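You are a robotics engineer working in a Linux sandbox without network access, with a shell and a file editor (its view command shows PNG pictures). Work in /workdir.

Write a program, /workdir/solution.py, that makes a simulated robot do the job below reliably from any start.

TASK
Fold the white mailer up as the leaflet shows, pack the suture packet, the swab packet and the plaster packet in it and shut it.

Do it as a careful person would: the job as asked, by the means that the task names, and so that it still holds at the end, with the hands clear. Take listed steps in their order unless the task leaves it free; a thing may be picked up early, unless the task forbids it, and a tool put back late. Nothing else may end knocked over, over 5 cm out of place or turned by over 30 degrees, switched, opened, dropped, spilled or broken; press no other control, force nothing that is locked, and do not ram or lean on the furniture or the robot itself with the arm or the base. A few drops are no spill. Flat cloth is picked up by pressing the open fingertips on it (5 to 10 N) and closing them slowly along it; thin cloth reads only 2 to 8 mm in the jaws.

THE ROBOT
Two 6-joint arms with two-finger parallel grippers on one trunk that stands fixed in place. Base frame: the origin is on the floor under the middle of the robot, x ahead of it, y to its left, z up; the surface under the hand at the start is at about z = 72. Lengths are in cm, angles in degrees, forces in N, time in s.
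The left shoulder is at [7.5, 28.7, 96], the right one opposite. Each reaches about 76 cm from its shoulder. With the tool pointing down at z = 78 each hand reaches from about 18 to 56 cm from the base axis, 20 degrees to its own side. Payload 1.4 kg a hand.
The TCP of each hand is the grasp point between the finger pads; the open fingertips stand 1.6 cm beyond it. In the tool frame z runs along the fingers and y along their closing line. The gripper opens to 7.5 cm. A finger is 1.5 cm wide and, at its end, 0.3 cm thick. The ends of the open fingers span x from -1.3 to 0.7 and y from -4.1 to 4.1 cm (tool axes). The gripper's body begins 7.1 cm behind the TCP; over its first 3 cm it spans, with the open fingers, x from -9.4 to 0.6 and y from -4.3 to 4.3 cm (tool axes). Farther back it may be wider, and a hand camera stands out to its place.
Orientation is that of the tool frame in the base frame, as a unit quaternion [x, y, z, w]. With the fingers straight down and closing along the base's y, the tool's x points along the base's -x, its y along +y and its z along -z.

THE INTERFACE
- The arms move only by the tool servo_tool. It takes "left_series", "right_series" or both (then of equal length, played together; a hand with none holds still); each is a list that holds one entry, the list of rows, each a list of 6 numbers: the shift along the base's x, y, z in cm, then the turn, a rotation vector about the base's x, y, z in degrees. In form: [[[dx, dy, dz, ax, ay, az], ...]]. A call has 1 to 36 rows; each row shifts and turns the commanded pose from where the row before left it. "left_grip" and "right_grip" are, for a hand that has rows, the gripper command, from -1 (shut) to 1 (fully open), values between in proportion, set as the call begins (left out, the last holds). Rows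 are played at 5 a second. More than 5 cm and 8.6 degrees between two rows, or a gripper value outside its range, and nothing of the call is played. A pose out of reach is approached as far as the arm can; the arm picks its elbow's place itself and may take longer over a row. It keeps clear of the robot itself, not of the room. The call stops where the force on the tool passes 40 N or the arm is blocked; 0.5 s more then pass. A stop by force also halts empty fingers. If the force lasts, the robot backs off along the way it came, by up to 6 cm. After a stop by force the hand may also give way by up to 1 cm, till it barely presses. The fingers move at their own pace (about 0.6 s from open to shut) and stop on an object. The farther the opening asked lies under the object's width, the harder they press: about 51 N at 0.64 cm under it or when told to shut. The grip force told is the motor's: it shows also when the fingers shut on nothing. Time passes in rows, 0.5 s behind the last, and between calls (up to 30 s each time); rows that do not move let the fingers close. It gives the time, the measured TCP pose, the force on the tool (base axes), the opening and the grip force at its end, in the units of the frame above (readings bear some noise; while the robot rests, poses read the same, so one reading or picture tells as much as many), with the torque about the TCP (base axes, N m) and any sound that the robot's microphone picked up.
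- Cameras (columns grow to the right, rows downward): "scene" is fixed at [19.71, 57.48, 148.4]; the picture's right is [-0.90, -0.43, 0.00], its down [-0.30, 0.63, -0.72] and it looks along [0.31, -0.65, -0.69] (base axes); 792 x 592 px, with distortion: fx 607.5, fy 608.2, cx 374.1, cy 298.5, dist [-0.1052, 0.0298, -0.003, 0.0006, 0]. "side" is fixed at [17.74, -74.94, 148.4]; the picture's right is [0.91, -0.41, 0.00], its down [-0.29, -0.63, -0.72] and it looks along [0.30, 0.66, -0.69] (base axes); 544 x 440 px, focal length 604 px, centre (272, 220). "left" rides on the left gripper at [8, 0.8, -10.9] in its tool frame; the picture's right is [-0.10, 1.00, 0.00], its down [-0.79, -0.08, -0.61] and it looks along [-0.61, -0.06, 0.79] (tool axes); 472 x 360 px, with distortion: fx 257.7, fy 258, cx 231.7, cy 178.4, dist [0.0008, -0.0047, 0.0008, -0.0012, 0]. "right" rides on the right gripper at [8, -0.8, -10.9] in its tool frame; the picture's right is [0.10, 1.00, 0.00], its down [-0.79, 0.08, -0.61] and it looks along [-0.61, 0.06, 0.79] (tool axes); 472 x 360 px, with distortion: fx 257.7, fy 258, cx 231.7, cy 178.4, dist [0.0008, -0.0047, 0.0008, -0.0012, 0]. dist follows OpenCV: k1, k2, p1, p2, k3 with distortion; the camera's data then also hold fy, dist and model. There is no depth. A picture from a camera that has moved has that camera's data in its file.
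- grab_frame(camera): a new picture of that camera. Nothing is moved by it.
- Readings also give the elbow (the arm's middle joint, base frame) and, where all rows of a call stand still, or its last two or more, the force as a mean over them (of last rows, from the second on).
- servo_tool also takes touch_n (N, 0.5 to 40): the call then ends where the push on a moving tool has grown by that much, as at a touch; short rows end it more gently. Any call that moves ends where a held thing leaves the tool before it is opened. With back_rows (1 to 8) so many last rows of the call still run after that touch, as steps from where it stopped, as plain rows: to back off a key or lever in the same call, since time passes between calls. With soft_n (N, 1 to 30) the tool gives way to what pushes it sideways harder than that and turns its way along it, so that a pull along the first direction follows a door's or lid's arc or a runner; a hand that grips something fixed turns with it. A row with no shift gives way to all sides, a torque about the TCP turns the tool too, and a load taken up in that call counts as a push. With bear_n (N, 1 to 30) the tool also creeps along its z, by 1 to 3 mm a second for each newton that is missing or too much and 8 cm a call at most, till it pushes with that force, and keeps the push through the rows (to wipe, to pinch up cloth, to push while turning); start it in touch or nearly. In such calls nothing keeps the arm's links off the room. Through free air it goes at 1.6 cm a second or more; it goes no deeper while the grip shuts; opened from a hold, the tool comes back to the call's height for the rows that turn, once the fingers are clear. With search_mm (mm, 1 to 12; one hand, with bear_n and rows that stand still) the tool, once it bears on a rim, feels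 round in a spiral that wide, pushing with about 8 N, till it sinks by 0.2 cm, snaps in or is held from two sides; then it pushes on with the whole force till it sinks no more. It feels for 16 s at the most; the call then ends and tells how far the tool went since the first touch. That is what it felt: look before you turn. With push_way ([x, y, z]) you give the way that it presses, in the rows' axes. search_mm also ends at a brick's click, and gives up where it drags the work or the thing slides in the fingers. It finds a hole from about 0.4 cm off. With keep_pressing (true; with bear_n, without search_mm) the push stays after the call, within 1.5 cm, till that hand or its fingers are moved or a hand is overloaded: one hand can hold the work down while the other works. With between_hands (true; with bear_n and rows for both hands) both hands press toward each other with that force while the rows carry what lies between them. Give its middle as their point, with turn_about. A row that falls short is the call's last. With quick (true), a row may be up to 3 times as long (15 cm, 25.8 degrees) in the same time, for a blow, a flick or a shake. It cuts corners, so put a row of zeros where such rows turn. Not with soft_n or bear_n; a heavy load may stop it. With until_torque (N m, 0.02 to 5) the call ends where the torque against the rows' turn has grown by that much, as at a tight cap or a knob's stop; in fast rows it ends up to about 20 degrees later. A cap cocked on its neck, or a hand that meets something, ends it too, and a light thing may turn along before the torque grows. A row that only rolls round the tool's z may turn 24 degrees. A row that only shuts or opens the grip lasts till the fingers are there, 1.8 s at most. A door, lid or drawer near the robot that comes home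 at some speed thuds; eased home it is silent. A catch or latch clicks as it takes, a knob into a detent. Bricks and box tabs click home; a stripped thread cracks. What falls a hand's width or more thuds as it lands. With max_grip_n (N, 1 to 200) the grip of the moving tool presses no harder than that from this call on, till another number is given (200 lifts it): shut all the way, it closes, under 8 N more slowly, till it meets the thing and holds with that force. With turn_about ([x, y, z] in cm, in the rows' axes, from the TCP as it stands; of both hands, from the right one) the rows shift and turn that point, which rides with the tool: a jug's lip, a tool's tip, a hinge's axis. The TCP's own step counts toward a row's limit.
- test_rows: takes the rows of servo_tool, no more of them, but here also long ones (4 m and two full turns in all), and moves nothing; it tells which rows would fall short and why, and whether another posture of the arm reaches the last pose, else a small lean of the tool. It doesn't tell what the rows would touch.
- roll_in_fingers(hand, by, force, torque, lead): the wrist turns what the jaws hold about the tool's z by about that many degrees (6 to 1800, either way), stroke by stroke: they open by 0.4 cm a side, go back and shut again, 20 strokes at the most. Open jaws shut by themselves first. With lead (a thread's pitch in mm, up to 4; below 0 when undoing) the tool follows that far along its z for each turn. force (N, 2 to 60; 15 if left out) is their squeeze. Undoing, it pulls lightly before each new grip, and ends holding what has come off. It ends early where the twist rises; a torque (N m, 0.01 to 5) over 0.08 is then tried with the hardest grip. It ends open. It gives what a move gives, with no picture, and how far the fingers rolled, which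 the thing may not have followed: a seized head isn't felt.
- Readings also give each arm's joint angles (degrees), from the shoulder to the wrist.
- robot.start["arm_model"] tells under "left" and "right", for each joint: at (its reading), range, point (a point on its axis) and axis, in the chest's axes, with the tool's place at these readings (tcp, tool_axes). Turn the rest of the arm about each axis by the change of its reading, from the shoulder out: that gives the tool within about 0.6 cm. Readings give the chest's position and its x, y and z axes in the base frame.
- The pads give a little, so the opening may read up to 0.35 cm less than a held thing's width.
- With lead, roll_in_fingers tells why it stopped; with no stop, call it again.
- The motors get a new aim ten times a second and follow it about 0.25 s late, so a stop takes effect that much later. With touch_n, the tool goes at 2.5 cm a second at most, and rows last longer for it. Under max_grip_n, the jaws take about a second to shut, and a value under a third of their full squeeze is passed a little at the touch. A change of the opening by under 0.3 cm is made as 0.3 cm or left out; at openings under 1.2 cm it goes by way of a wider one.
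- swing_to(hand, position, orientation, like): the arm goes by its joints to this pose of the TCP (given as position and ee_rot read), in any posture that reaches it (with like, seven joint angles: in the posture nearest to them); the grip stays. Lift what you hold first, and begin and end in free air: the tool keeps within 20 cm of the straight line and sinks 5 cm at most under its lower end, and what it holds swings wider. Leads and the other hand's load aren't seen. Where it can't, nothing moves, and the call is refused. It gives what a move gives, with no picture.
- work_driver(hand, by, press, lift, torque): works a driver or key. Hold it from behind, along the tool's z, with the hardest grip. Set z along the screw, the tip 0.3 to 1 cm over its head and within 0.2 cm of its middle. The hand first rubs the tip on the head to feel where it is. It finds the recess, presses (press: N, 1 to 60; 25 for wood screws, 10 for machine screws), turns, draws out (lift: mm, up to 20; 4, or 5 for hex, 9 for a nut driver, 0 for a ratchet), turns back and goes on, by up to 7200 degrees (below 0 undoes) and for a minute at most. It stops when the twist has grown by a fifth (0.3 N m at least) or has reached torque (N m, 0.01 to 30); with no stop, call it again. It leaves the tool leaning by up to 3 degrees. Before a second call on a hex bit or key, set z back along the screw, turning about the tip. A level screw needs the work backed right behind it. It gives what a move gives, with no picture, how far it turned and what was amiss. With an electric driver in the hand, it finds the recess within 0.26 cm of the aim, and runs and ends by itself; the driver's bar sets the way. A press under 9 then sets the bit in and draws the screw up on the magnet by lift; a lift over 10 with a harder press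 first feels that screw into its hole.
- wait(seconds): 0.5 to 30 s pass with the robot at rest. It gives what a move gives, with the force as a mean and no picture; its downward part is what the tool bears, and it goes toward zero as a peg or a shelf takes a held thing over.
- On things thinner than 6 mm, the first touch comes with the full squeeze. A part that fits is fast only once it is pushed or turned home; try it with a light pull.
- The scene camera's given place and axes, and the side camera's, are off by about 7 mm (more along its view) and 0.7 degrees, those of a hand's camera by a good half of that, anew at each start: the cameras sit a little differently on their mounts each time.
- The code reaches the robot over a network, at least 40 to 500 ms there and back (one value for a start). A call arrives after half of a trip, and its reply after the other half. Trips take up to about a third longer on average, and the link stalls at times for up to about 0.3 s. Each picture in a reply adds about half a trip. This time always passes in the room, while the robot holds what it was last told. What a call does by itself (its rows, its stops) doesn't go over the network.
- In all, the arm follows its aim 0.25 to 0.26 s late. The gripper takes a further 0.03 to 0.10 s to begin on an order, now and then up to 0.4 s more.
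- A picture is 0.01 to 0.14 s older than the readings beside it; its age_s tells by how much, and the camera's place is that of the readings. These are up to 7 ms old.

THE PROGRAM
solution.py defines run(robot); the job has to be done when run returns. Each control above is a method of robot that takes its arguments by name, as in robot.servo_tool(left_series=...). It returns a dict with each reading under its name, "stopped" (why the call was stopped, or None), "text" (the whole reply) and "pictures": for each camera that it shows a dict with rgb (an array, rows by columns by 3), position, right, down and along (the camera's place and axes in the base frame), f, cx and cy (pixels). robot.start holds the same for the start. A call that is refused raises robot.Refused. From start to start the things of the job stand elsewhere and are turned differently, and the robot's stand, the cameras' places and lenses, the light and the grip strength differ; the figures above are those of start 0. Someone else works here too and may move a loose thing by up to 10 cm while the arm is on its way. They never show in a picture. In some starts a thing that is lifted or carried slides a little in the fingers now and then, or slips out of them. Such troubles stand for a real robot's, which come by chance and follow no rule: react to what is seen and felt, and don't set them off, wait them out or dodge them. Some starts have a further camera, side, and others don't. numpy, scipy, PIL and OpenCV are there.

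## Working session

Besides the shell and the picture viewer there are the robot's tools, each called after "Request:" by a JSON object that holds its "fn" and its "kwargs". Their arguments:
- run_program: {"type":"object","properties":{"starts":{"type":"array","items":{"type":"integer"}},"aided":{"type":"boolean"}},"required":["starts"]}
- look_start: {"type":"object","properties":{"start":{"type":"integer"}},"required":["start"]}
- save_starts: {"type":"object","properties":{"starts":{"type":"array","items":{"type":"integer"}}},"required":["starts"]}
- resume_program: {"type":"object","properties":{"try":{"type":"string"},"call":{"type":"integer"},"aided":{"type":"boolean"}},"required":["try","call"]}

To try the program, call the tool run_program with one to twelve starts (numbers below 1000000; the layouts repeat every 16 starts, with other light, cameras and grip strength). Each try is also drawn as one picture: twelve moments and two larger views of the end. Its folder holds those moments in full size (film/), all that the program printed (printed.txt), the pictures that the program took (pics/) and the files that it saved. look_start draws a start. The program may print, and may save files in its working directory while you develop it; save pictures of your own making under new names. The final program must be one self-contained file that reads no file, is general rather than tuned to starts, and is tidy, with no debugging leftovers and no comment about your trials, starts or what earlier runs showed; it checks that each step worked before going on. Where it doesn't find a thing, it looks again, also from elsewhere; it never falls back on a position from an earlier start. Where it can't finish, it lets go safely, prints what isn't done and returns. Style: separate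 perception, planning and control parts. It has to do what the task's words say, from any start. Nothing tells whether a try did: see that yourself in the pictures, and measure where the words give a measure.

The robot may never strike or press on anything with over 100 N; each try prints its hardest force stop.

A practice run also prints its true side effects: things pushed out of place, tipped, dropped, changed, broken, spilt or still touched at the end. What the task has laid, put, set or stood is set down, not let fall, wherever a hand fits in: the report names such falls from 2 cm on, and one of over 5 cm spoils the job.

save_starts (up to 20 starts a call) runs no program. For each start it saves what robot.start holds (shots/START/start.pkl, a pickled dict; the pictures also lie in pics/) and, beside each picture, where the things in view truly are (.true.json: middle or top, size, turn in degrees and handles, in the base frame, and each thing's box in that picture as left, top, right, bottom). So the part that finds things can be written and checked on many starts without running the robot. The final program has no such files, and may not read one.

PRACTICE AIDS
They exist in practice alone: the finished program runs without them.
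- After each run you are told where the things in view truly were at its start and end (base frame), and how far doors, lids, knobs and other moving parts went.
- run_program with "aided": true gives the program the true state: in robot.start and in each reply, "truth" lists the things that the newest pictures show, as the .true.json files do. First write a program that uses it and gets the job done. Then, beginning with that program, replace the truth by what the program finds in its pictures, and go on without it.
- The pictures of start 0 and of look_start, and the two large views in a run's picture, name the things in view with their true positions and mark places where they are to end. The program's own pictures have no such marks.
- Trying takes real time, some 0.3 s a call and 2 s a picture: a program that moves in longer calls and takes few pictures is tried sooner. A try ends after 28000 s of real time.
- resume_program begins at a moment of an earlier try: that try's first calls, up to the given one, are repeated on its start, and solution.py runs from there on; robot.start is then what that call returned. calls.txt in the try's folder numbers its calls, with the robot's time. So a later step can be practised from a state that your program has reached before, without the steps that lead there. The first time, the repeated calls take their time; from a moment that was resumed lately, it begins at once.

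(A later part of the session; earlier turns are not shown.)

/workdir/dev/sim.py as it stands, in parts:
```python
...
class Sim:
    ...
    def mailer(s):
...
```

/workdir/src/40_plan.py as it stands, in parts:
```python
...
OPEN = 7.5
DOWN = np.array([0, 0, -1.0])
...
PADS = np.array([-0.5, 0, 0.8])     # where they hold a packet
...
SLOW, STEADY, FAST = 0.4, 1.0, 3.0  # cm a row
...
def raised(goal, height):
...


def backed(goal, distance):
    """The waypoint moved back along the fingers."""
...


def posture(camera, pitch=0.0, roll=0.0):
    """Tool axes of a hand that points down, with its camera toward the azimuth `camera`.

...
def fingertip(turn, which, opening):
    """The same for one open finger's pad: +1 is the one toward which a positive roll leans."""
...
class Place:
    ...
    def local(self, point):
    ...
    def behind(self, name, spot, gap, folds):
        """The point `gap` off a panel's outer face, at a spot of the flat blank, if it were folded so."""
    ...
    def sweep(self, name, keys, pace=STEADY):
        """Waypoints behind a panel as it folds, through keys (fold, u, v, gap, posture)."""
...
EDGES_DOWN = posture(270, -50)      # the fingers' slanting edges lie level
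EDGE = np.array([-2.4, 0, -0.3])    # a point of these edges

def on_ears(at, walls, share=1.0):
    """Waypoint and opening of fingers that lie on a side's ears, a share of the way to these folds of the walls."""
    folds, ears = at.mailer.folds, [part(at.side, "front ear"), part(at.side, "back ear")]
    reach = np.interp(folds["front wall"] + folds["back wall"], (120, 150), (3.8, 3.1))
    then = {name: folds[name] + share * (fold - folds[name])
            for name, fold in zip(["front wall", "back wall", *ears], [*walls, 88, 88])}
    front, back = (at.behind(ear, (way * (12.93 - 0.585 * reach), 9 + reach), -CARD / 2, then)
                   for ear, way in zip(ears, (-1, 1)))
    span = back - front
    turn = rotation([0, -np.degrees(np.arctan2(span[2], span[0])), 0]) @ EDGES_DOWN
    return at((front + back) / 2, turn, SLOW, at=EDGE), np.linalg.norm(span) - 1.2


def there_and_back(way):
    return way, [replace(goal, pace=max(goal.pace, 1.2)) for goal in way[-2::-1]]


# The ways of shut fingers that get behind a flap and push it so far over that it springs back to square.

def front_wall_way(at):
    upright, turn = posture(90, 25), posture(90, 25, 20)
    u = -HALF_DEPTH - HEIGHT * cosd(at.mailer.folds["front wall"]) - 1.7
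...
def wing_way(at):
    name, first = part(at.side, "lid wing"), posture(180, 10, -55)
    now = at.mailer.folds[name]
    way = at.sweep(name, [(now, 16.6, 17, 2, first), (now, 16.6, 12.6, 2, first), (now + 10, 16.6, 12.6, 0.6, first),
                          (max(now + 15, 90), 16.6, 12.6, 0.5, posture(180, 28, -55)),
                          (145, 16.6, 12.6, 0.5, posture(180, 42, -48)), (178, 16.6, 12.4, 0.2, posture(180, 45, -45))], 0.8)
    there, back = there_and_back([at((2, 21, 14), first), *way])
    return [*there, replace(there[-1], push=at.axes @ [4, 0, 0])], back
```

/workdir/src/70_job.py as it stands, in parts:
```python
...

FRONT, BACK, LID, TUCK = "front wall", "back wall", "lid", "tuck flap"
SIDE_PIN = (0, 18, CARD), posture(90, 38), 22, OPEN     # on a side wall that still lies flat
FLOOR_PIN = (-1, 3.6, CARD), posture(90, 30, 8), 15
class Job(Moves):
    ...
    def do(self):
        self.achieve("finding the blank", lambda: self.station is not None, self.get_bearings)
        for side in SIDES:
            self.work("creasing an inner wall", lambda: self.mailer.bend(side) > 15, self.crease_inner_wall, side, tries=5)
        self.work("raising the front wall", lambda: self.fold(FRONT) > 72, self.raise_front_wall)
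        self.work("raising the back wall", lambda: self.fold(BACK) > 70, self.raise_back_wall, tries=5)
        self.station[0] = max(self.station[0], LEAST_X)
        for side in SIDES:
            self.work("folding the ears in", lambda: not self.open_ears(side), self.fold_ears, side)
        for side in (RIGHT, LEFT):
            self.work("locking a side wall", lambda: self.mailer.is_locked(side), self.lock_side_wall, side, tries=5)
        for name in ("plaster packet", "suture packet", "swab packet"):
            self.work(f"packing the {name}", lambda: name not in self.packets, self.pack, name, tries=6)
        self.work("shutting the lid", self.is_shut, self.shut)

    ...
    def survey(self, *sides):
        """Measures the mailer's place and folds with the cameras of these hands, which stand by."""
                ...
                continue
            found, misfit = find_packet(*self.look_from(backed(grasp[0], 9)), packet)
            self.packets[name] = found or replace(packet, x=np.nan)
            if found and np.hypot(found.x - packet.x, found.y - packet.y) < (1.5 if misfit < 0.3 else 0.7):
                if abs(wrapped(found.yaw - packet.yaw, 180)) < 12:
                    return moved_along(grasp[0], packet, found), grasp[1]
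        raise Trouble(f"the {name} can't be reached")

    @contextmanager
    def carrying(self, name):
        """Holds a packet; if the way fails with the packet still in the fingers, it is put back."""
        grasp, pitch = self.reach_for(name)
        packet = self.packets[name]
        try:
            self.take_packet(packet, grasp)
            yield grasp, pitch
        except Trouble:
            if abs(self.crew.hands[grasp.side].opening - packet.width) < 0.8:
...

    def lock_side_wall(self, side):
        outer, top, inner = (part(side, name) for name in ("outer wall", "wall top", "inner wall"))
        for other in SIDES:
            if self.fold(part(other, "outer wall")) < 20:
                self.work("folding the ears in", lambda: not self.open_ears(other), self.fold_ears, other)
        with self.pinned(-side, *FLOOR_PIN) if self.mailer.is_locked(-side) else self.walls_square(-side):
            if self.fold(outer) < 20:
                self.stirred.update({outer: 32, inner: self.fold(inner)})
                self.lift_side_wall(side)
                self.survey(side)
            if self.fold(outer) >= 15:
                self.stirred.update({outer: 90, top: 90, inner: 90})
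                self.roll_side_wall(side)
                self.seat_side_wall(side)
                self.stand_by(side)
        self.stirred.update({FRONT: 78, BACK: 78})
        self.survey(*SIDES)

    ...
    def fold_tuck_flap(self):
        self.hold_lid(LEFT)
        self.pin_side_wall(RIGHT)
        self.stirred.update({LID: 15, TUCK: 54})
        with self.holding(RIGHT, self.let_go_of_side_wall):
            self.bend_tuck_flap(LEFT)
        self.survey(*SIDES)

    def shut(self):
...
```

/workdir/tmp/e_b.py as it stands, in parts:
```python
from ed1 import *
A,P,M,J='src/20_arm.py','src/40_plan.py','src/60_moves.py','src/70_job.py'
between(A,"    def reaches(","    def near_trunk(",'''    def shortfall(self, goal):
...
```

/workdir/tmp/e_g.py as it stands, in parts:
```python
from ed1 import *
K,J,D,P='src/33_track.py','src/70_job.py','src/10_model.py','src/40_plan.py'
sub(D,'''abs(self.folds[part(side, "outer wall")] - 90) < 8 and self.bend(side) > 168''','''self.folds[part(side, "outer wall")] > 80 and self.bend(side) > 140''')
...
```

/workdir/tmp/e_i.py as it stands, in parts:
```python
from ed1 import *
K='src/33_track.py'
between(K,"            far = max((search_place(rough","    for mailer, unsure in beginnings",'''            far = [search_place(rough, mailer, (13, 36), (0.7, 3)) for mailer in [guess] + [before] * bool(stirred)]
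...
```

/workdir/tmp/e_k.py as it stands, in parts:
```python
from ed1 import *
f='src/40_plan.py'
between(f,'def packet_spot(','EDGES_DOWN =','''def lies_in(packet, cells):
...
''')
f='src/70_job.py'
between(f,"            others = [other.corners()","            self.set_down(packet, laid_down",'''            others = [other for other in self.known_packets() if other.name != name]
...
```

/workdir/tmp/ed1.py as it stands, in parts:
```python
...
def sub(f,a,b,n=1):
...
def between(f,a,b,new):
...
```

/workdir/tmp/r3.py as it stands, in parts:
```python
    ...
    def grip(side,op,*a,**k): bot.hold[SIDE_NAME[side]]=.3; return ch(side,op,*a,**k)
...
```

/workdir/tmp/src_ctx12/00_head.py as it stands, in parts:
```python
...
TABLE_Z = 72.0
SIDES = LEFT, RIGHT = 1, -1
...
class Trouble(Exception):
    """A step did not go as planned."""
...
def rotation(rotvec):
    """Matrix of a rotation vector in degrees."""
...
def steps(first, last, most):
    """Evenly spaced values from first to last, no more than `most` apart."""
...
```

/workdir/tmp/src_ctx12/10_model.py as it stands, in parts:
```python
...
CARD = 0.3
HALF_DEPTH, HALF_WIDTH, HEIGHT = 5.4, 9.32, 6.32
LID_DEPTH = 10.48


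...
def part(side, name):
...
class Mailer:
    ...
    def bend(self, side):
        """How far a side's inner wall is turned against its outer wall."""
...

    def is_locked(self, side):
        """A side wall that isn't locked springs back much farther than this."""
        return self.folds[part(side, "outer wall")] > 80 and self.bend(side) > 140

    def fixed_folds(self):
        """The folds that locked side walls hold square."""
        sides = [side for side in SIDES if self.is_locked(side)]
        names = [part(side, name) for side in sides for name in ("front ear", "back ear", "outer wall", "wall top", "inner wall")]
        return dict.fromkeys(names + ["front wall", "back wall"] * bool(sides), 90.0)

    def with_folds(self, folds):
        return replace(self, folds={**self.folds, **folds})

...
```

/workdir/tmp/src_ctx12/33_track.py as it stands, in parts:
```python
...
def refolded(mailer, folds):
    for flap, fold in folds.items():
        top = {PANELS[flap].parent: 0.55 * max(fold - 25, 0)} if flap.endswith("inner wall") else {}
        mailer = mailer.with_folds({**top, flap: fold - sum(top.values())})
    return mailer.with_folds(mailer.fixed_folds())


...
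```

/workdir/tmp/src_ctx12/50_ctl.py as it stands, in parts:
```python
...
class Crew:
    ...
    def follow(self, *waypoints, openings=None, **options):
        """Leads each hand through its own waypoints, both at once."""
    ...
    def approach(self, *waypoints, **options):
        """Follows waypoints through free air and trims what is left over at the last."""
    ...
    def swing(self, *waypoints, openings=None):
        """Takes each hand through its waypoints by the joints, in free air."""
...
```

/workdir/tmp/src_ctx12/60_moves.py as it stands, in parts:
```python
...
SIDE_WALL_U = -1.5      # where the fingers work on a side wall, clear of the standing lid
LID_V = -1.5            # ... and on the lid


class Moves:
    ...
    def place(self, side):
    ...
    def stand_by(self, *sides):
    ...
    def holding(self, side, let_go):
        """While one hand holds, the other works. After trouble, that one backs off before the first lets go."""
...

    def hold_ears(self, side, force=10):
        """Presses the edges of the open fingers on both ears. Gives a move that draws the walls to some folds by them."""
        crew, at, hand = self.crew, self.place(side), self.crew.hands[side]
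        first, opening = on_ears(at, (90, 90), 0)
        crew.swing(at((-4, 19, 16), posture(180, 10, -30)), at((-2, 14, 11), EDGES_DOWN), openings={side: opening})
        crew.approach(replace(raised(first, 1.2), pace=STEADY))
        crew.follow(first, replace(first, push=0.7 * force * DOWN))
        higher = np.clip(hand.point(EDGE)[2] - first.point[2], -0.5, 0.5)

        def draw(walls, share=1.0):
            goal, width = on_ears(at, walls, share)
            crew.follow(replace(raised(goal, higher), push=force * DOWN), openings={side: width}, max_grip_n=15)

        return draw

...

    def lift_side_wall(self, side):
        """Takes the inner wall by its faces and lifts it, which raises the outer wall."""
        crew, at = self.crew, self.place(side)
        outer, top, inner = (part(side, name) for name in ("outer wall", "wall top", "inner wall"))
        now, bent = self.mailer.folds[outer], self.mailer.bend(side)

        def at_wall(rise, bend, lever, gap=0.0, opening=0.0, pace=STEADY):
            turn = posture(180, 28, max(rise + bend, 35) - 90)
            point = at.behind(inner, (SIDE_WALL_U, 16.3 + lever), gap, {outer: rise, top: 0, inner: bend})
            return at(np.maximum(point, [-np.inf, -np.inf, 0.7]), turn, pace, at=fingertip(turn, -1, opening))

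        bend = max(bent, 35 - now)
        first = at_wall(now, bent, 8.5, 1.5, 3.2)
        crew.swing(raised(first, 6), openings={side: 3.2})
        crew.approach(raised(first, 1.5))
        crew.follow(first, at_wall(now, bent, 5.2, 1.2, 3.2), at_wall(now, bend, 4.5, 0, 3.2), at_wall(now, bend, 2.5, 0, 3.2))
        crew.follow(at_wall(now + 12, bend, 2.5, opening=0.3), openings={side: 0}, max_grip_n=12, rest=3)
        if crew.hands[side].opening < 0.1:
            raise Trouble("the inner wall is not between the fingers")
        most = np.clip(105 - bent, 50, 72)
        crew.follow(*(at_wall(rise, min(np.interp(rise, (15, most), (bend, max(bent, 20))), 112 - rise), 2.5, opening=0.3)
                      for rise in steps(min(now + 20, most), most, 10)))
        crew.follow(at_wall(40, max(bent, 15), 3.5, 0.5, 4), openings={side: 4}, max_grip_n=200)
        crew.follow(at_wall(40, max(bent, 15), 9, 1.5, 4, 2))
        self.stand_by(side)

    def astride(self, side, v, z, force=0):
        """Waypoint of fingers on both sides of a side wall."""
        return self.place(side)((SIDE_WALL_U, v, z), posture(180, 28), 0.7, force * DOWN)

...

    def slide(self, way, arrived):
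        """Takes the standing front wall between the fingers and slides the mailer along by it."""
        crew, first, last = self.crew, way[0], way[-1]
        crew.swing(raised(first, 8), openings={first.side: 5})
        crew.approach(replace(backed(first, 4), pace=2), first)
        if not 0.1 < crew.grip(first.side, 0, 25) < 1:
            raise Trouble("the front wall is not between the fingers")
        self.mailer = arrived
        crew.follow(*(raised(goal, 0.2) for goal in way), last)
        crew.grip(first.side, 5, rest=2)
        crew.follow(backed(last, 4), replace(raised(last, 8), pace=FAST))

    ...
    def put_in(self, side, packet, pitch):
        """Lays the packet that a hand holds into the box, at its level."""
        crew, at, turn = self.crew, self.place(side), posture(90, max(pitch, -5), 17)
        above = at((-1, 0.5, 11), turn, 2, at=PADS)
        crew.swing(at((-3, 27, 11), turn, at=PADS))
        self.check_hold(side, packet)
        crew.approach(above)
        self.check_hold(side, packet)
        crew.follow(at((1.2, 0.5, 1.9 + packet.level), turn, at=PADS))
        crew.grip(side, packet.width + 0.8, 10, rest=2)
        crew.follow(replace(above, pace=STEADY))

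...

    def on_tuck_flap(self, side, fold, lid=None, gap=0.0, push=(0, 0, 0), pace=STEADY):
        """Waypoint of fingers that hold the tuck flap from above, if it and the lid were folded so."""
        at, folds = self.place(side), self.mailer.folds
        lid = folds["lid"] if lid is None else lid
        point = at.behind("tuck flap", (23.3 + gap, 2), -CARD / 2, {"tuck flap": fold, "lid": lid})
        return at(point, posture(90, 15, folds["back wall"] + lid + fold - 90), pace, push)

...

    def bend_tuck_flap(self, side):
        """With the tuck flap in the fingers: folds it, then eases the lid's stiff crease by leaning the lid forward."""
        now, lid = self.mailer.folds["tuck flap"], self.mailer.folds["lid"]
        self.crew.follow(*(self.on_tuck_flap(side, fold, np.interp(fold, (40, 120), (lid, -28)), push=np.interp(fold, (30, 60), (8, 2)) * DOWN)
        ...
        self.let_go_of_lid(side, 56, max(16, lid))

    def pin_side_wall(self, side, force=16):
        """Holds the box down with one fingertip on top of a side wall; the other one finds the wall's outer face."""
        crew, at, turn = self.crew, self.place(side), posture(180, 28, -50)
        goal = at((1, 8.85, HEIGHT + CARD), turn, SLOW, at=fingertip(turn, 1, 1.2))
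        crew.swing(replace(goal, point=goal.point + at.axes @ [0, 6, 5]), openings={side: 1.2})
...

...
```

```bash
cd /workdir; cat > tmp/e_l.py <<'E'
from ed1 import *
f='src/10_model.py'
between(f,"    def is_locked(self, side):","    def with_folds",'''    def is_locked(self, side):
        """A side wall that isn't locked springs back much farther than this."""
        return self.folds[part(side, "outer wall")] > 75

    def fixed_folds(self):
        """The folds that locked side walls hold square."""
        names = ("front ear", "back ear", "outer wall", "wall top", "inner wall")
        return {part(side, name): 90.0 for side in SIDES if self.is_locked(side) for name in names}

''')
sub(f,'''LID_DEPTH = 10.48
''','''FRONT, BACK, LID, TUCK = "front wall", "back wall", "lid", "tuck flap"
''')
sub('src/70_job.py','''FRONT, BACK, LID, TUCK = "front wall", "back wall", "lid", "tuck flap"\n''','')
f='src/33_track.py'
sub(f,'''    return mailer.with_folds(mailer.fixed_folds())
''','''    fixed = mailer.fixed_folds()
    held = {wall: np.clip(mailer.folds[wall], 80, 92) for wall in (FRONT, BACK) if fixed}
    return mailer.with_folds({**fixed, **held})
''')
f='src/40_plan.py'
between(f,"def on_ears(","def there_and_back",'''def on_ears(at, walls, share=1.0):
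    """Waypoint and opening of fingers that lie on a side's ears, a share of the way to these folds of the walls.

    They lie as near to the walls as they can open, since they would slip down the ears' slanting ends.
    """
    def contacts(reach, folds):
        u = min(12.93 - 0.585 * reach, 11.37)
        return np.array([at.behind(ear, (way * u, 9 + reach), -CARD / 2, folds) for ear, way in zip(ears, (-1, 1))])

    def opening(front, back):
        return np.linalg.norm(back - front) - 1.2

    folds, ears = at.mailer.folds, [part(at.side, "front ear"), part(at.side, "back ear")]
    reach = next((reach for reach in steps(2.4, 4, 0.1) if opening(*contacts(reach, {})) < OPEN), 4)
    front, back = contacts(reach, {name: folds[name] + share * (fold - folds[name])
                                   for name, fold in zip([FRONT, BACK, *ears], [*walls, 84, 84])})
    turn = rotation([0, -np.degrees(np.arctan2(*(back - front)[::-2])), 0]) @ EDGES_DOWN
    return at((front + back) / 2, turn, SLOW, at=EDGE), opening(front, back)


''')
sub(f,'''    way = at.sweep(name, [(now, 16.6, 17, 2, first), (now, 16.6, 12.6, 2, first), (now + 10, 16.6, 12.6, 0.6, first),
                          (max(now + 15, 90), 16.6, 12.6, 0.5, posture(180, 28, -55)),
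                          (145, 16.6, 12.6, 0.5, posture(180, 42, -48)), (178, 16.6, 12.4, 0.2, posture(180, 45, -45))], 0.8)
''','''    way = at.sweep(name, [(now, 16.6, 17, 2, first), (now, 16.6, 12.2, 2, first), (now + 10, 16.6, 12.2, 0.6, first),
                          (max(now + 15, 90), 16.6, 11.9, 0.5, posture(180, 28, -55)),
                          (145, 16.6, 11.9, 0.5, posture(180, 42, -48)), (178, 16.6, 12.0, 0.2, posture(180, 45, -45))], 0.8)
''')
f='src/60_moves.py'
between(f,"    def hold_ears(","    def lift_side_wall",'''    def come_over_ears(self, side):
        at = self.place(side)
        self.crew.swing(at((-4, 19, 16), posture(180, 10, -30)), at((-2, 14, 11), EDGES_DOWN), openings={side: OPEN})

    def press_ears(self, side, force=14):
        """Presses the edges of the open fingers on both ears. Gives a move that draws the walls to some folds by them."""
        crew, at, hand = self.crew, self.place(side), self.crew.hands[side]
        first, opening = on_ears(at, (90, 90), 0)
        crew.approach(replace(raised(first, 1.2), pace=STEADY), openings={side: opening}, max_grip_n=200)
        crew.follow(first, replace(first, push=0.7 * force * DOWN))
        higher = np.clip(hand.point(EDGE)[2] - first.point[2], -0.5, 0.5)

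        def draw(walls, share=1.0):
            goal, width = on_ears(at, walls, share)
            crew.follow(replace(raised(goal, higher), push=force * DOWN), openings={side: width}, max_grip_n=15)

        return draw

    def lift_off_ears(self, side):
        at, hand = self.place(side), self.crew.hands[side]
        goal = at(at.local(hand.point(EDGE)), EDGES_DOWN, SLOW, at=EDGE)
        self.crew.follow(goal, replace(raised(goal, max(TABLE_Z + 9 - goal.point[2], 0)), pace=0.7))

    def let_go_of_ears(self, side):
        at = self.place(side)
        self.lift_off_ears(side)
        self.crew.follow(at((-2, 14, 11), EDGES_DOWN, 2))
        self.crew.swing(at((-4, 19, 16), posture(180, 10, -30)))
        self.stand_by(side)

''')
between(f,"    def astride(","    def slide(",'''    def astride(self, side, v, z, force=0, pace=0.7):
        """Waypoint of fingers on both sides of a side wall."""
        return self.place(side)((SIDE_WALL_U, v, z), posture(180, 28), pace, force * DOWN)

    def on_outer_wall(self, side, v, z, lean, inward=0, down=0, pace=0.5):
        """Waypoint of the lower one of two leaning fingers; the upper one reaches over the wall's top."""
        turn = posture(180, 28, -lean)
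        return self.place(side)((SIDE_WALL_U, v, z), turn, pace, (0, -inward, -down), fingertip(turn, -1, ROLLING))

    def roll_side_wall(self, side):
        """Pushes the outer wall upright and begins to roll the inner wall over the ears."""
        crew, at, outer = self.crew, self.place(side), part(side, "outer wall")
        now, leaning = self.mailer.folds[outer], posture(180, 28, -58)
        name, v, finger = (outer, 14.5, -1) if self.mailer.bend(side) > 80 else (part(side, "inner wall"), 18.5, 1)
        up = [at(at.behind(name, (SIDE_WALL_U, v), 0.1, {outer: rise}), leaning, at=fingertip(leaning, finger, ROLLING))
              for rise in steps(now, max(now, 80), 15)]
        outside = replace(up[0], point=up[0].point + at.axes @ [0, 2.5, 0.5], pace=2)
        crew.swing(backed(outside, 5), openings={side: ROLLING})
        crew.approach(outside)
        crew.follow(*up, self.on_outer_wall(side, 9.4, 5.2, 58, 2), rest=2, max_grip_n=200)

    def press_ridge(self, side):
        """The upper finger presses right on the wall's narrow top, so that its crease gives and not only the inner wall's."""
        crew, on_ridge = self.crew, self.on_outer_wall(side, 9.6, 3.6, 58, 0, 12)
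        crew.follow(self.on_outer_wall(side, 9.6, 4.5, 58, 0, 4), on_ridge)
        _, v, z = self.place(side).local(crew.hands[side].point(on_ridge.at))
        crew.follow(self.on_outer_wall(side, v, z - 0.2, 58, 1, 22), self.on_outer_wall(side, v, z - 0.4, 58, 1, 29, 0.1), rest=2)
        crew.follow(self.on_outer_wall(side, 9.5, 3.4, 55, 0, 6, 2), self.on_outer_wall(side, 9.6, 3, 25, 0, 2, STEADY))

    def stroke_side_wall(self, side, squeeze):
        """Squeezes the two layers of a side wall together and slides down them, which draws the tabs into their slots."""
        crew = self.crew
        crew.follow(self.astride(side, 8.7, 2.2), openings={side: 2}, max_grip_n=200)
        crew.follow(self.astride(side, 9, 2.2), openings={side: 0}, max_grip_n=squeeze, rest=6)
        crew.follow(self.astride(side, 9, 1.3, 20, 0.15), rest=2)
        crew.follow(self.astride(side, 9, 1.4))

    def seat_side_wall(self, side):
        """Works on a rolled side wall till both its tabs have clicked home."""
        crew, home = self.crew, self.crew.clicks + 2
        for attempt in range(3):
            if attempt:
                crew.follow(self.astride(side, 8.4, 2.2), openings={side: ROLLING}, max_grip_n=200)
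                crew.follow(self.on_outer_wall(side, 9.7, 3.4, 25, pace=STEADY), self.on_outer_wall(side, 9.7, 4.6, 58, pace=STEADY))
            self.press_ridge(side)
            crew.follow(self.astride(side, 8.2, 2))
            for squeeze in (11, 15):
                if crew.clicks < home:
                    self.stroke_side_wall(side, squeeze)
            if crew.clicks >= home:
                break
        for opening, v in ((3.5, 8.7), (5.5, 8.5), (OPEN, 8.5)):
            crew.follow(self.astride(side, v, 2.8), openings={side: opening}, max_grip_n=200)
        crew.follow(self.astride(side, 8.5, 7), self.astride(side, 9, 11), self.astride(side, 14, 14, pace=FAST))

''')
sub(f,'''LID_V = -1.5            # ... and on the lid
''','''LID_V = -1.5            # ... and on the lid
ROLLING = 3.2           # the opening of fingers that roll a side wall over
''')
sub(f,"at((1.2, 0.5, 1.9 + packet.level), turn, at=PADS)","at((1.5 - 0.2 * packet.level, 0.5, 1.9 + packet.level), turn, at=PADS)")
between(f,"    def on_tuck_flap(","    def bend_tuck_flap",'''    def on_tuck_flap(self, side, fold, lid=None, gap=0.0, v=2, push=(0, 0, 0), pace=STEADY):
        """Waypoint of fingers that hold the tuck flap from above, if it and the lid were folded so."""
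        at, folds = self.place(side), self.mailer.folds
        lid = folds[LID] if lid is None else lid
        point = at.behind(TUCK, (23.3 + gap, v), -CARD / 2, {TUCK: fold, LID: lid})
        return at(point, posture(90, 15, folds[BACK] + lid + fold - 90), pace, push)

    def hold_lid(self, side):
        """Comes to the tuck flap from the side, edge on, and grips it."""
        crew, now = self.crew, self.mailer.folds[TUCK]
        crew.swing(self.place(side)((0, 19, 22), posture(90, 15)), self.on_tuck_flap(side, now, gap=2, v=15), openings={side: 5})
        crew.approach(self.on_tuck_flap(side, now, gap=2, v=11.5))
        crew.follow(self.on_tuck_flap(side, now, gap=2, v=4, pace=1.5), self.on_tuck_flap(side, now))
        if crew.grip(side, 0, 40) < 0.1:
            raise Trouble("the tuck flap is not between the fingers")
        crew.follow(self.on_tuck_flap(side, now, push=8 * DOWN))

    def let_go_of_lid(self, side, fold, lid=None):
        crew = self.crew
        crew.follow(self.on_tuck_flap(side, fold, lid))
        crew.grip(side, 4.5, rest=2)
        crew.follow(self.on_tuck_flap(side, fold, lid, 2.5, 3), self.on_tuck_flap(side, fold, lid, 2.5, 16, pace=2))
        crew.swing(self.place(side)((-2, 19, 21), posture(90, 15)))
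        self.stand_by(side)

''')
sub(f,"goal = at((1, 8.85, HEIGHT + CARD)","goal = at((1, 8.7, HEIGHT + CARD)")
f='src/70_job.py'
sub(f,'''        for name in ("plaster packet", "suture packet", "swab packet"):
''','''        for name in list(self.packets):
''')
between(f,"    @contextmanager\n    def walls_square","    def lock_side_wall",'''    def draw_walls_square(self, side):
        """Draws the front and back walls up by a side's ears. Lifts the fingers again if they have slipped too far."""
        draw, aims = self.press_ears(side), np.full(2, 90.0)
        ears = [part(side, "front ear"), part(side, "back ear")]
        for share in (0.33, 0.67):
            draw(aims, share)
        for _ in range(4):
            draw(aims)
            self.stirred.update({FRONT: 87, BACK: 87, **dict.fromkeys(ears, 82)})
            self.survey(-side)
            short = 89 - np.array([self.fold(FRONT), self.fold(BACK)])
            if np.abs(short).max() < 2.2:
                return True
            if short.max() > 10 or self.crew.hands[side].opening < 2.2:
                break
            aims += np.clip(short, -4, 7)
        self.lift_off_ears(side)
        self.stirred.update(dict.fromkeys([FRONT, BACK, *ears], 76))
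        self.survey(-side)
        return False

    @contextmanager
    def walls_square(self, side):
        self.come_over_ears(side)
        with self.holding(side, self.let_go_of_ears):
            if not any(self.draw_walls_square(side) for _ in range(3)):
                raise Trouble("the walls don't come square")
            yield

''')
sub(f,'''                self.seat_side_wall(side)
                self.stand_by(side)
        self.stirred.update({FRONT: 78, BACK: 78})
''','''                self.mailer = self.mailer.with_folds({outer: 51, top: 42, inner: 66})   # unless it locks
                self.seat_side_wall(side)
                self.stand_by(side)
        self.stirred.update({FRONT: 84, BACK: 84})
''')
sub(f,'''        self.hold_lid(LEFT)
        self.pin_side_wall(RIGHT)
        self.stirred.update({LID: 15, TUCK: 54})
        with self.holding(RIGHT, self.let_go_of_side_wall):
            self.bend_tuck_flap(LEFT)
''','''        self.pin_side_wall(RIGHT)
        with self.holding(RIGHT, self.let_go_of_side_wall):
            self.hold_lid(LEFT)
            self.stirred.update({LID: 15, TUCK: 54})
            self.bend_tuck_flap(LEFT)
''')
E
PYTHONPATH=tmp python3 tmp/e_l.py; grep -n LID_DEPTH src/*; cat build.py; cat dev/load.py; cd tmp; time python3 r3.py 3 w
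```

```text
"""python3 build.py [experiment.py]: solution.py from src/ (with the dev hooks and an experiment if given)."""
import glob,sys
s=''.join(open(f).read().rstrip('\n')+'\n\n\n' for f in sorted(glob.glob('/workdir/src/[0-9]*.py'))).rstrip('\n')+'\n'
if len(sys.argv)>1: s+=open('/workdir/dev/hooks.py').read()+'\n'+open(sys.argv[1]).read()
open('/workdir/solution.py','w').write(s)
"""exec the src parts into one namespace for offline tests"""
import glob,sys
sys.path.insert(0,'/workdir/dev')
for _f in sorted(glob.glob('/workdir/src/[0-9]*.py')): exec(compile(open(_f).read(),_f,'exec'),globals())
np.set_printoptions(precision=2,suppress=True,linewidth=200)
def overlay(view,mailer,span=3,k=2):
    im=cv2.resize(view.rgb[:,:,::-1],None,fx=k,fy=k,interpolation=cv2.INTER_CUBIC); o=Outline(view,mailer); off,f=o.match(span)
    for p,a,b in zip(o.pixels,off,f): cv2.circle(im,tuple(np.int32(((p+.5)*k-.5)*16)),20,(0,200,0) if b and abs(a)<1.3 else (0,0,255),-1,16,4)
    return im
3 t1108 x41 pin1,5.5,90,20 slide1>0 slide1>0 p13 p13 p13 {('lock_side_wall', 'fb3', 'fa3'): 1.3, ('lock_side_wall', 'fb2', 'fb3'): 1.3, ('lock_side_wall', 'fb2', 'fa2'): 1.4} box 9 ()
real	1m8.402s
user	1m6.156s
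sys	0m0.515s
```

```bash
cd /workdir; echo "050_start18 218" > dev/resume.txt; python3 build.py dev/e8.py
```

```text
(no output)
```

Request:
{"fn": "resume_program", "kwargs": {"try": "050_start18", "call": 218, "aided": true}}

```text
start 18: the program ran to its end; ended at 1310 s after 301 calls; force stops 0; side effects: none; picture: runs/051_start18/film.png
truly, at the start (base frame, cm): white mailer middle [34.4, 11.7, 72.1], turned -78.0 degrees; suture packet middle [40.5, 43.8, 72.8], turned 6.0 degrees; white mailer inside top [34.8, 11.7, 72.3], turned -78.0 degrees; swab packet middle [51.6, 38.7, 72.8], turned -119.0 degrees; plaster packet middle [37.2, -29.3, 72.8], turned -15.0 degrees; white mailer right front ear middle [28.6, -1.2, 72.1], turned to -0.0 degrees (shut 90.0, open 0.0); white mailer front wall middle [26.1, 9.9, 72.1], turned to -0.0 degrees (shut 90.0, open 0.0); white mailer right outer wall middle [37.0, -0.6, 72.1], turned to -0.0 degrees (shut 90.0, open 0.0); white mailer right wall top middle [37.8, -4.0, 72.1], turned to 0.0 degrees (shut 90.0, open 0.0); white mailer right inner wall middle [38.5, -7.3, 72.1], turned to 0.0 degrees (shut 90.0, open 0.0); white mailer left wall top middle [31.1, 27.3, 72.1], turned to 0.0 degrees (shut 90.0, open 0.0); white mailer left outer wall middle [31.8, 23.9, 72.1], turned to -0.0 degrees (shut 90.0, open 0.0); white mailer right back ear middle [45.0, 2.3, 72.1], turned to 0.0 degrees (shut 90.0, open 0.0); white mailer left inner wall middle [30.3, 30.6, 72.1], turned to 0.0 degrees (shut 90.0, open 0.0); white mailer left front ear middle [23.8, 21.0, 72.1], turned to -0.0 degrees (shut 90.0, open 0.0); white mailer back wall middle [42.8, 13.5, 72.1], turned to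 -0.0 degrees (shut 90.0, open 0.0)
truly, at the end (base frame, cm): white mailer middle [50.3, -21.5, 72.1], turned -62.0 degrees; suture packet middle [40.5, 43.8, 72.8], turned 6.0 degrees; white mailer inside top [50.6, -21.3, 72.3], turned -62.0 degrees; swab packet middle [51.6, 38.7, 72.8], turned -119.0 degrees; plaster packet middle [58.2, -41.0, 72.8], turned 28.0 degrees; white mailer tuck flap middle [48.6, -22.3, 88.4], turned to -10.0 degrees (shut 90.0, open 0.0); suture hank middle [33.8, 51.1, 75.7], turned -90.0 degrees; white mailer front wall middle [44.8, -24.4, 75.2], turned to 75.7 degrees (shut 90.0, open 0.0); suture hank middle [33.8, 54.1, 75.7], turned -90.0 degrees; white mailer lid middle [53.1, -20.0, 82.2], turned to 54.0 degrees (shut 90.0, open 0.0); white mailer right front ear middle [51.3, -31.8, 75.6], turned to 74.0 degrees (shut 90.0, open 0.0); white mailer left front ear middle [41.9, -14.4, 75.6], turned to 62.0 degrees (shut 90.0, open 0.0); suture hank middle [33.8, 57.1, 75.7], turned -90.0 degrees; white mailer right lid wing middle [58.0, -29.3, 82.2], turned to -1.1 degrees (shut 90.0, open 0.0); white mailer left lid wing middle [48.2, -10.7, 82.2], turned to -1.2 degrees (shut 90.0, open 0.0); suture hank middle [33.8, 60.1, 75.7], turned -90.0 degrees
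truly, parts that move: white mailer right front ear turns from 90 (shut) to 0 (open) degrees: -0 at the start, -0.7 to 149.3 on the way, 74 at the end; white mailer front wall turns from 90 (shut) to 0 (open) degrees: -0 at the start, -0 to 134.6 on the way, 75.7 at the end; white mailer right outer wall turns from 90 (shut) to 0 (open) degrees: -0 at the start, -3.4 to 1.9 on the way, 1.9 at the end; white mailer right wall top turns from 90 (shut) to 0 (open) degrees: 0 at the start, -5.7 to 5 on the way, 1.8 at the end; white mailer right inner wall turns from 90 (shut) to 0 (open) degrees: 0 at the start, -0.1 to 68.2 on the way, 24.5 at the end; white mailer left wall top turns from 90 (shut) to 0 (open) degrees: 0 at the start, -5.2 to 1.8 on the way, -0.1 at the end; white mailer left outer wall turns from 90 (shut) to 0 (open) degrees: -0 at the start, -1.5 to 7.3 on the way, 0.5 at the end; white mailer right back ear turns from 90 (shut) to 0 (open) degrees: 0 at the start, -11.7 to 144.1 on the way, 80 at the end
locking a side wall: the walls don't come square
laying the mailer straight: the front wall is not between the fingers
laying the mailer straight: the front wall is not between the fingers
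moving the plaster packet aside: the plaster packet is not in the fingers
moving the plaster packet aside: the plaster packet is not in the fingers
moving the plaster packet aside: the plaster packet is not in the fingers
moving the plaster packet aside: the plaster packet is not in the fingers
moving the plaster packet aside: the plaster packet is not in the fingers
moving the plaster packet aside: the plaster packet can't be reached
GAVE UP moving the plaster packet aside
```

```bash
cd /workdir; head -75 runs/051_start18/log.txt | grep -v '_spy\|look<' | cut -c1-170
```

```text
218 MARK creasing an inner wall
219 t593 swing<pinch_fold box 41.2 -0.1 0 | front=68 back=59 Lfe=78 Lbe=76 Lin=14 Rfe=80 Rbe=79 Rin=13 | l [ 0.5 19.6  8.2] F[ 4 -2  0] op7.5
220 t597 follow<approach box 41.2 -0.1 0 |  | l [ 0.2 15.7  1.8] F[ 0  0 -2] op7.5
221 t600 follow<pinch_fold box 41.2 -0.1 0 |  | l [-0.3 15.5  0.2] F[  1  -1 -27] op7.5
222 t603 follow<pinch_fold box 41.2 -0.1 0 |  | l [-0.4 15.6  0.2] F[ -1  -1 -24] op6.4 g8
223 t607 follow<pinch_fold box 41.0 -0.4 -1 | back=50 Lbe=136 Lin=64 | l [-0.  16.6  1. ] F[  0  -5 -17] op5.2 g10
224 t608 follow<pinch_fold box 40.6 -0.6 -2 | front=70 back=46 Lbe=120 Lin=30 | l [ 0.2 16.3  0.4] F[-3  3 -4] op7.2
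225 t610 follow<pinch_fold box 40.6 -0.6 -2 | back=53 Lbe=90 | l [ 0.1 16.3  0.4] F[-4  2 -2] op7.5
226 t611 follow<pinch_fold box 40.5 -0.7 -1 | back=56 Lbe=78 | l [-0.  16.1  0.3] F[-3  1  1] op7.5
227 t614 follow<pinch_fold box 40.5 -0.7 -1 |  | l [ 0.1 15.2  9.3] F[1 1 2] op7.5
228 t617 swing<stand_by box 40.5 -0.7 -1 |  | l [-2.5 21.6 18. ] F[-3  1 -1] op7.5
229 SEEN 1v 1.0s 0.86/377 d -0.07 0.02 -0.6  
229 MARK creasing an inner wall
230 t622 swing<pinch_fold box 40.5 -0.7 -1 |  | r [-0.1 19.5  8. ] F[ 5 -1  0] op7.5
231 t627 follow<approach box 40.5 -0.7 -1 |  | r [-0.1 15.7  1.9] F[-1 -1 -2] op7.5
232 t629 follow<pinch_fold box 40.5 -0.7 -1 |  | r [-0.9 15.7  0.1] F[ -1   3 -28] op7.5
233 t632 follow<pinch_fold box 40.5 -1.1 -1 |  | r [-0.9 15.5  0.2] F[ -3   1 -20] op6.5 g13
234 t637 follow<pinch_fold box 40.5 -0.9 -1 | back=53 Rfe=94 Rbe=139 Rin=68 | r [-0.6 16.7  0.9] F[ -3  -3 -15] op5.2 g8
235 t638 follow<pinch_fold box 40.6 -0.8 -1 | back=50 Rfe=91 Rbe=125 Rin=32 | r [-0.8 16.3  0.5] F[-3  2 -2] op7.1
236 t640 follow<pinch_fold box 40.5 -0.2 -2 | back=52 Rfe=82 Rbe=95 | r [-0.6 16.4  0.4] F[-3  2  0] op7.5
237 t641 follow<pinch_fold box 40.5 -0.2 -2 | back=56 Rbe=81 | r [-0.5 15.8  0.4] F[-4  2  2] op7.5
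238 t643 follow<pinch_fold box 40.5 -0.2 -2 |  | r [-0.3 15.2  9.5] F[1 0 1] op7.5
239 t647 swing<stand_by box 40.5 -0.2 -2 |  | r [-2.9 21.5 18.1] F[-3  2  0] op7.5
240 SEEN 1v 1.2s 0.91/401 d -0.08 0.03 -0.2  
240 MARK raising the front wall
241 t650 swing<pin box 40.5 -0.2 -2 |  | r [-0.2 17.6 12.4] F[-1  0 -2] op7.5
242 t654 follow<approach box 40.5 -0.2 -2 |  | r [-0.1 18.   1.8] F[-1  1 -2] op7.5
243 t656 follow<pin box 40.5 -0.2 -2 | Rtop=-6 Rin=7 | r [-0.6 17.3  0.4] F[  0   2 -25] op7.5
244 t658 swing<push_along box 40.5 -0.2 -2 |  | l [-9.3 14.3 13.1] F[-3  0  0] op0.0
245 t665 follow<push_along box 41.4 -0.2 -4 | front=93 Rin=4 | l [-5.7 -0.3  3.6] F[ 9 -2 -4] op0.0
246 t668 follow<push_along box 41.7 -0.3 -5 |  | l [-7.3  0.1  2.7] F[  8   2 -17] op0.0
247 t675 follow<push_along box 41.7 -0.3 -5 | front=76 | l [-10.8   4.3  10.9] F[-2  2  0] op0.0
248 t677 follow<push_along box 41.7 -0.3 -5 |  | l [-11.4  13.4  13. ] F[-2  2  0] op0.0
249 t679 swing<stand_by box 41.7 -0.3 -5 |  | l [-5.5 20.9 17.6] F[4 0 1] op7.5
250 SEEN 1v 1.0s 0.86/392 d -0.10 0.01 -0.7  
251 t684 follow<unpin box 41.7 -0.2 -6 | Rtop=-1 Rin=15 | r [ 0.  17.5 12.6] F[ 1 -1  2] op7.5
252 t686 swing<stand_by box 41.7 -0.2 -6 |  | r [-2.9 20.9 18.2] F[ 0 -2  3] op7.5
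252 MARK raising the back wall
252 MARK laying the mailer straight
253 t690 swing<make_room_for box 41.7 -0.2 -6 |  | r [-8.5 33.7 24. ] F[0 0 3] op7.5
254 t693 swing<slide box 41.7 -0.2 -6 |  | l [-6.5  3.8 12.1] F[ 0  0 -1] op5.0
255 t695 follow<approach box 41.7 -0.2 -6 |  | l [-6.4  4.   4.2] F[ 2 -3  0] op5.0
256 t699 grip<slide box 41.9 -0.2 -6 |  | l [-6.5  3.9  4.3] F[ 2 -1 -2] op0.3 g25
257 t703 follow<slide box 41.2 -0.1 -1 |  | l [-6.6  3.9  4.5] F[-1  0  0] op0.3 g24
258 t705 grip<slide box 41.2 -0.1 -1 | back=58 | l [-6.7  4.   4.5] F[ 0 -1  0] op5.0
259 t707 follow<slide box 41.2 -0.1 -1 |  | l [-6.3  3.7 12.7] F[ 0 -1  2] op5.0
260 t711 swing<stand_by box 41.2 -0.1 -1 |  | l [-3.7 20.9 18.2] F[0 1 1] op7.5 | r [-3.  21.  17.8] F[ 0  0 -1] op7.5
262 SEEN 2v 2.7s 0.90/784 d -0.00 -0.03 -0.1  
263 t717 swing<pin box 41.2 -0.1 -1 |  | r [-0.1 17.8 12.5] F[ 0  0 -2] op7.5
264 t720 follow<approach box 41.2 -0.1 -1 |  | r [-0.1 18.1  1.8] F[-1  1 -2] op7.5
265 t722 follow<pin box 41.2 -0.1 -1 | Rtop=-4 Rin=4 | r [-0.3 17.5  0.4] F[  0  -1 -26] op7.5
266 t727 swing<push_along box 41.2 -0.1 -1 |  | l [10.  21.1 15.9] F[4 1 0] op0.0
267 t734 follow<push_along box 41.2 -0.1 -1 | back=80 | l [10.6  6.2 17.4] F[-1 -1  3] op0.0
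268 t741 follow<push_along box 41.2 -0.1 -1 | lid=57 | l [-1.1  4.5 10.7] F[-2  1 -3] op0.0
269 t745 follow<push_along box 41.2 -0.1 -1 | front=83 back=84 lid=97 tuck=-11 Lwing=-3 Rwing=-4 | l [0.3 3.4 6.5] F[  2  -4 -27] op0.0
270 t752 follow<push_along box 41.2 -0.1 -1 | lid=57 tuck=-1 Rfe=79 Rwing=-1 | l [ 1.2  6.3 16.4] F[-6  2 -1] op0.0
271 t757 follow<push_along box 41.2 -0.1 -1 | front=76 | l [11.1 16.9 17.2] F[7 1 1] op0.0
272 t762 swing<stand_by box 41.2 -0.1 -1 |  | l [-2.9 20.8 18.2] F[-4  0 -1] op7.5
273 SEEN 1v 0.9s 0.71/359 d -0.04 -0.11 -0.5  
274 t767 follow<unpin box 41.3 0.1 -1 | Rtop=-2 Rin=14 | r [ 0.1 17.7 12.5] F[ 0 -1  2] op7.5
275 t769 swing<stand_by box 41.3 0.1 -1 |  | r [-3.1 21.1 18.3] F[0 0 2] op7.5
277 SEEN 2v 4.2s 0.92/673 d -0.02 -0.02 -0.4  
277 MARK locking a side wall
278 t781 swing<come_over_ears box 41.3 0.1 -1 |  | l [-2.6 14.  11.3] F[ 1  0 -2] op7.5
279 t783 swing<come_over_ears box 41.3 0.1 -1 |  | l [-2.  13.9 10.8] F[ 0  0 -2] op7.5
280 t785 follow<approach box 41.3 -1.3 -2 | back=86 lid=60 Lwing=2 | l [-0.4 10.8  8.1] F[ 3 -1 -2] op7.1
281 t787 follow<press_ears box 41.3 -1.3 -2 | back=89 lid=69 | l [ 0.3 10.6  7. ] F[  3  -2 -11] op7.2 g3
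```

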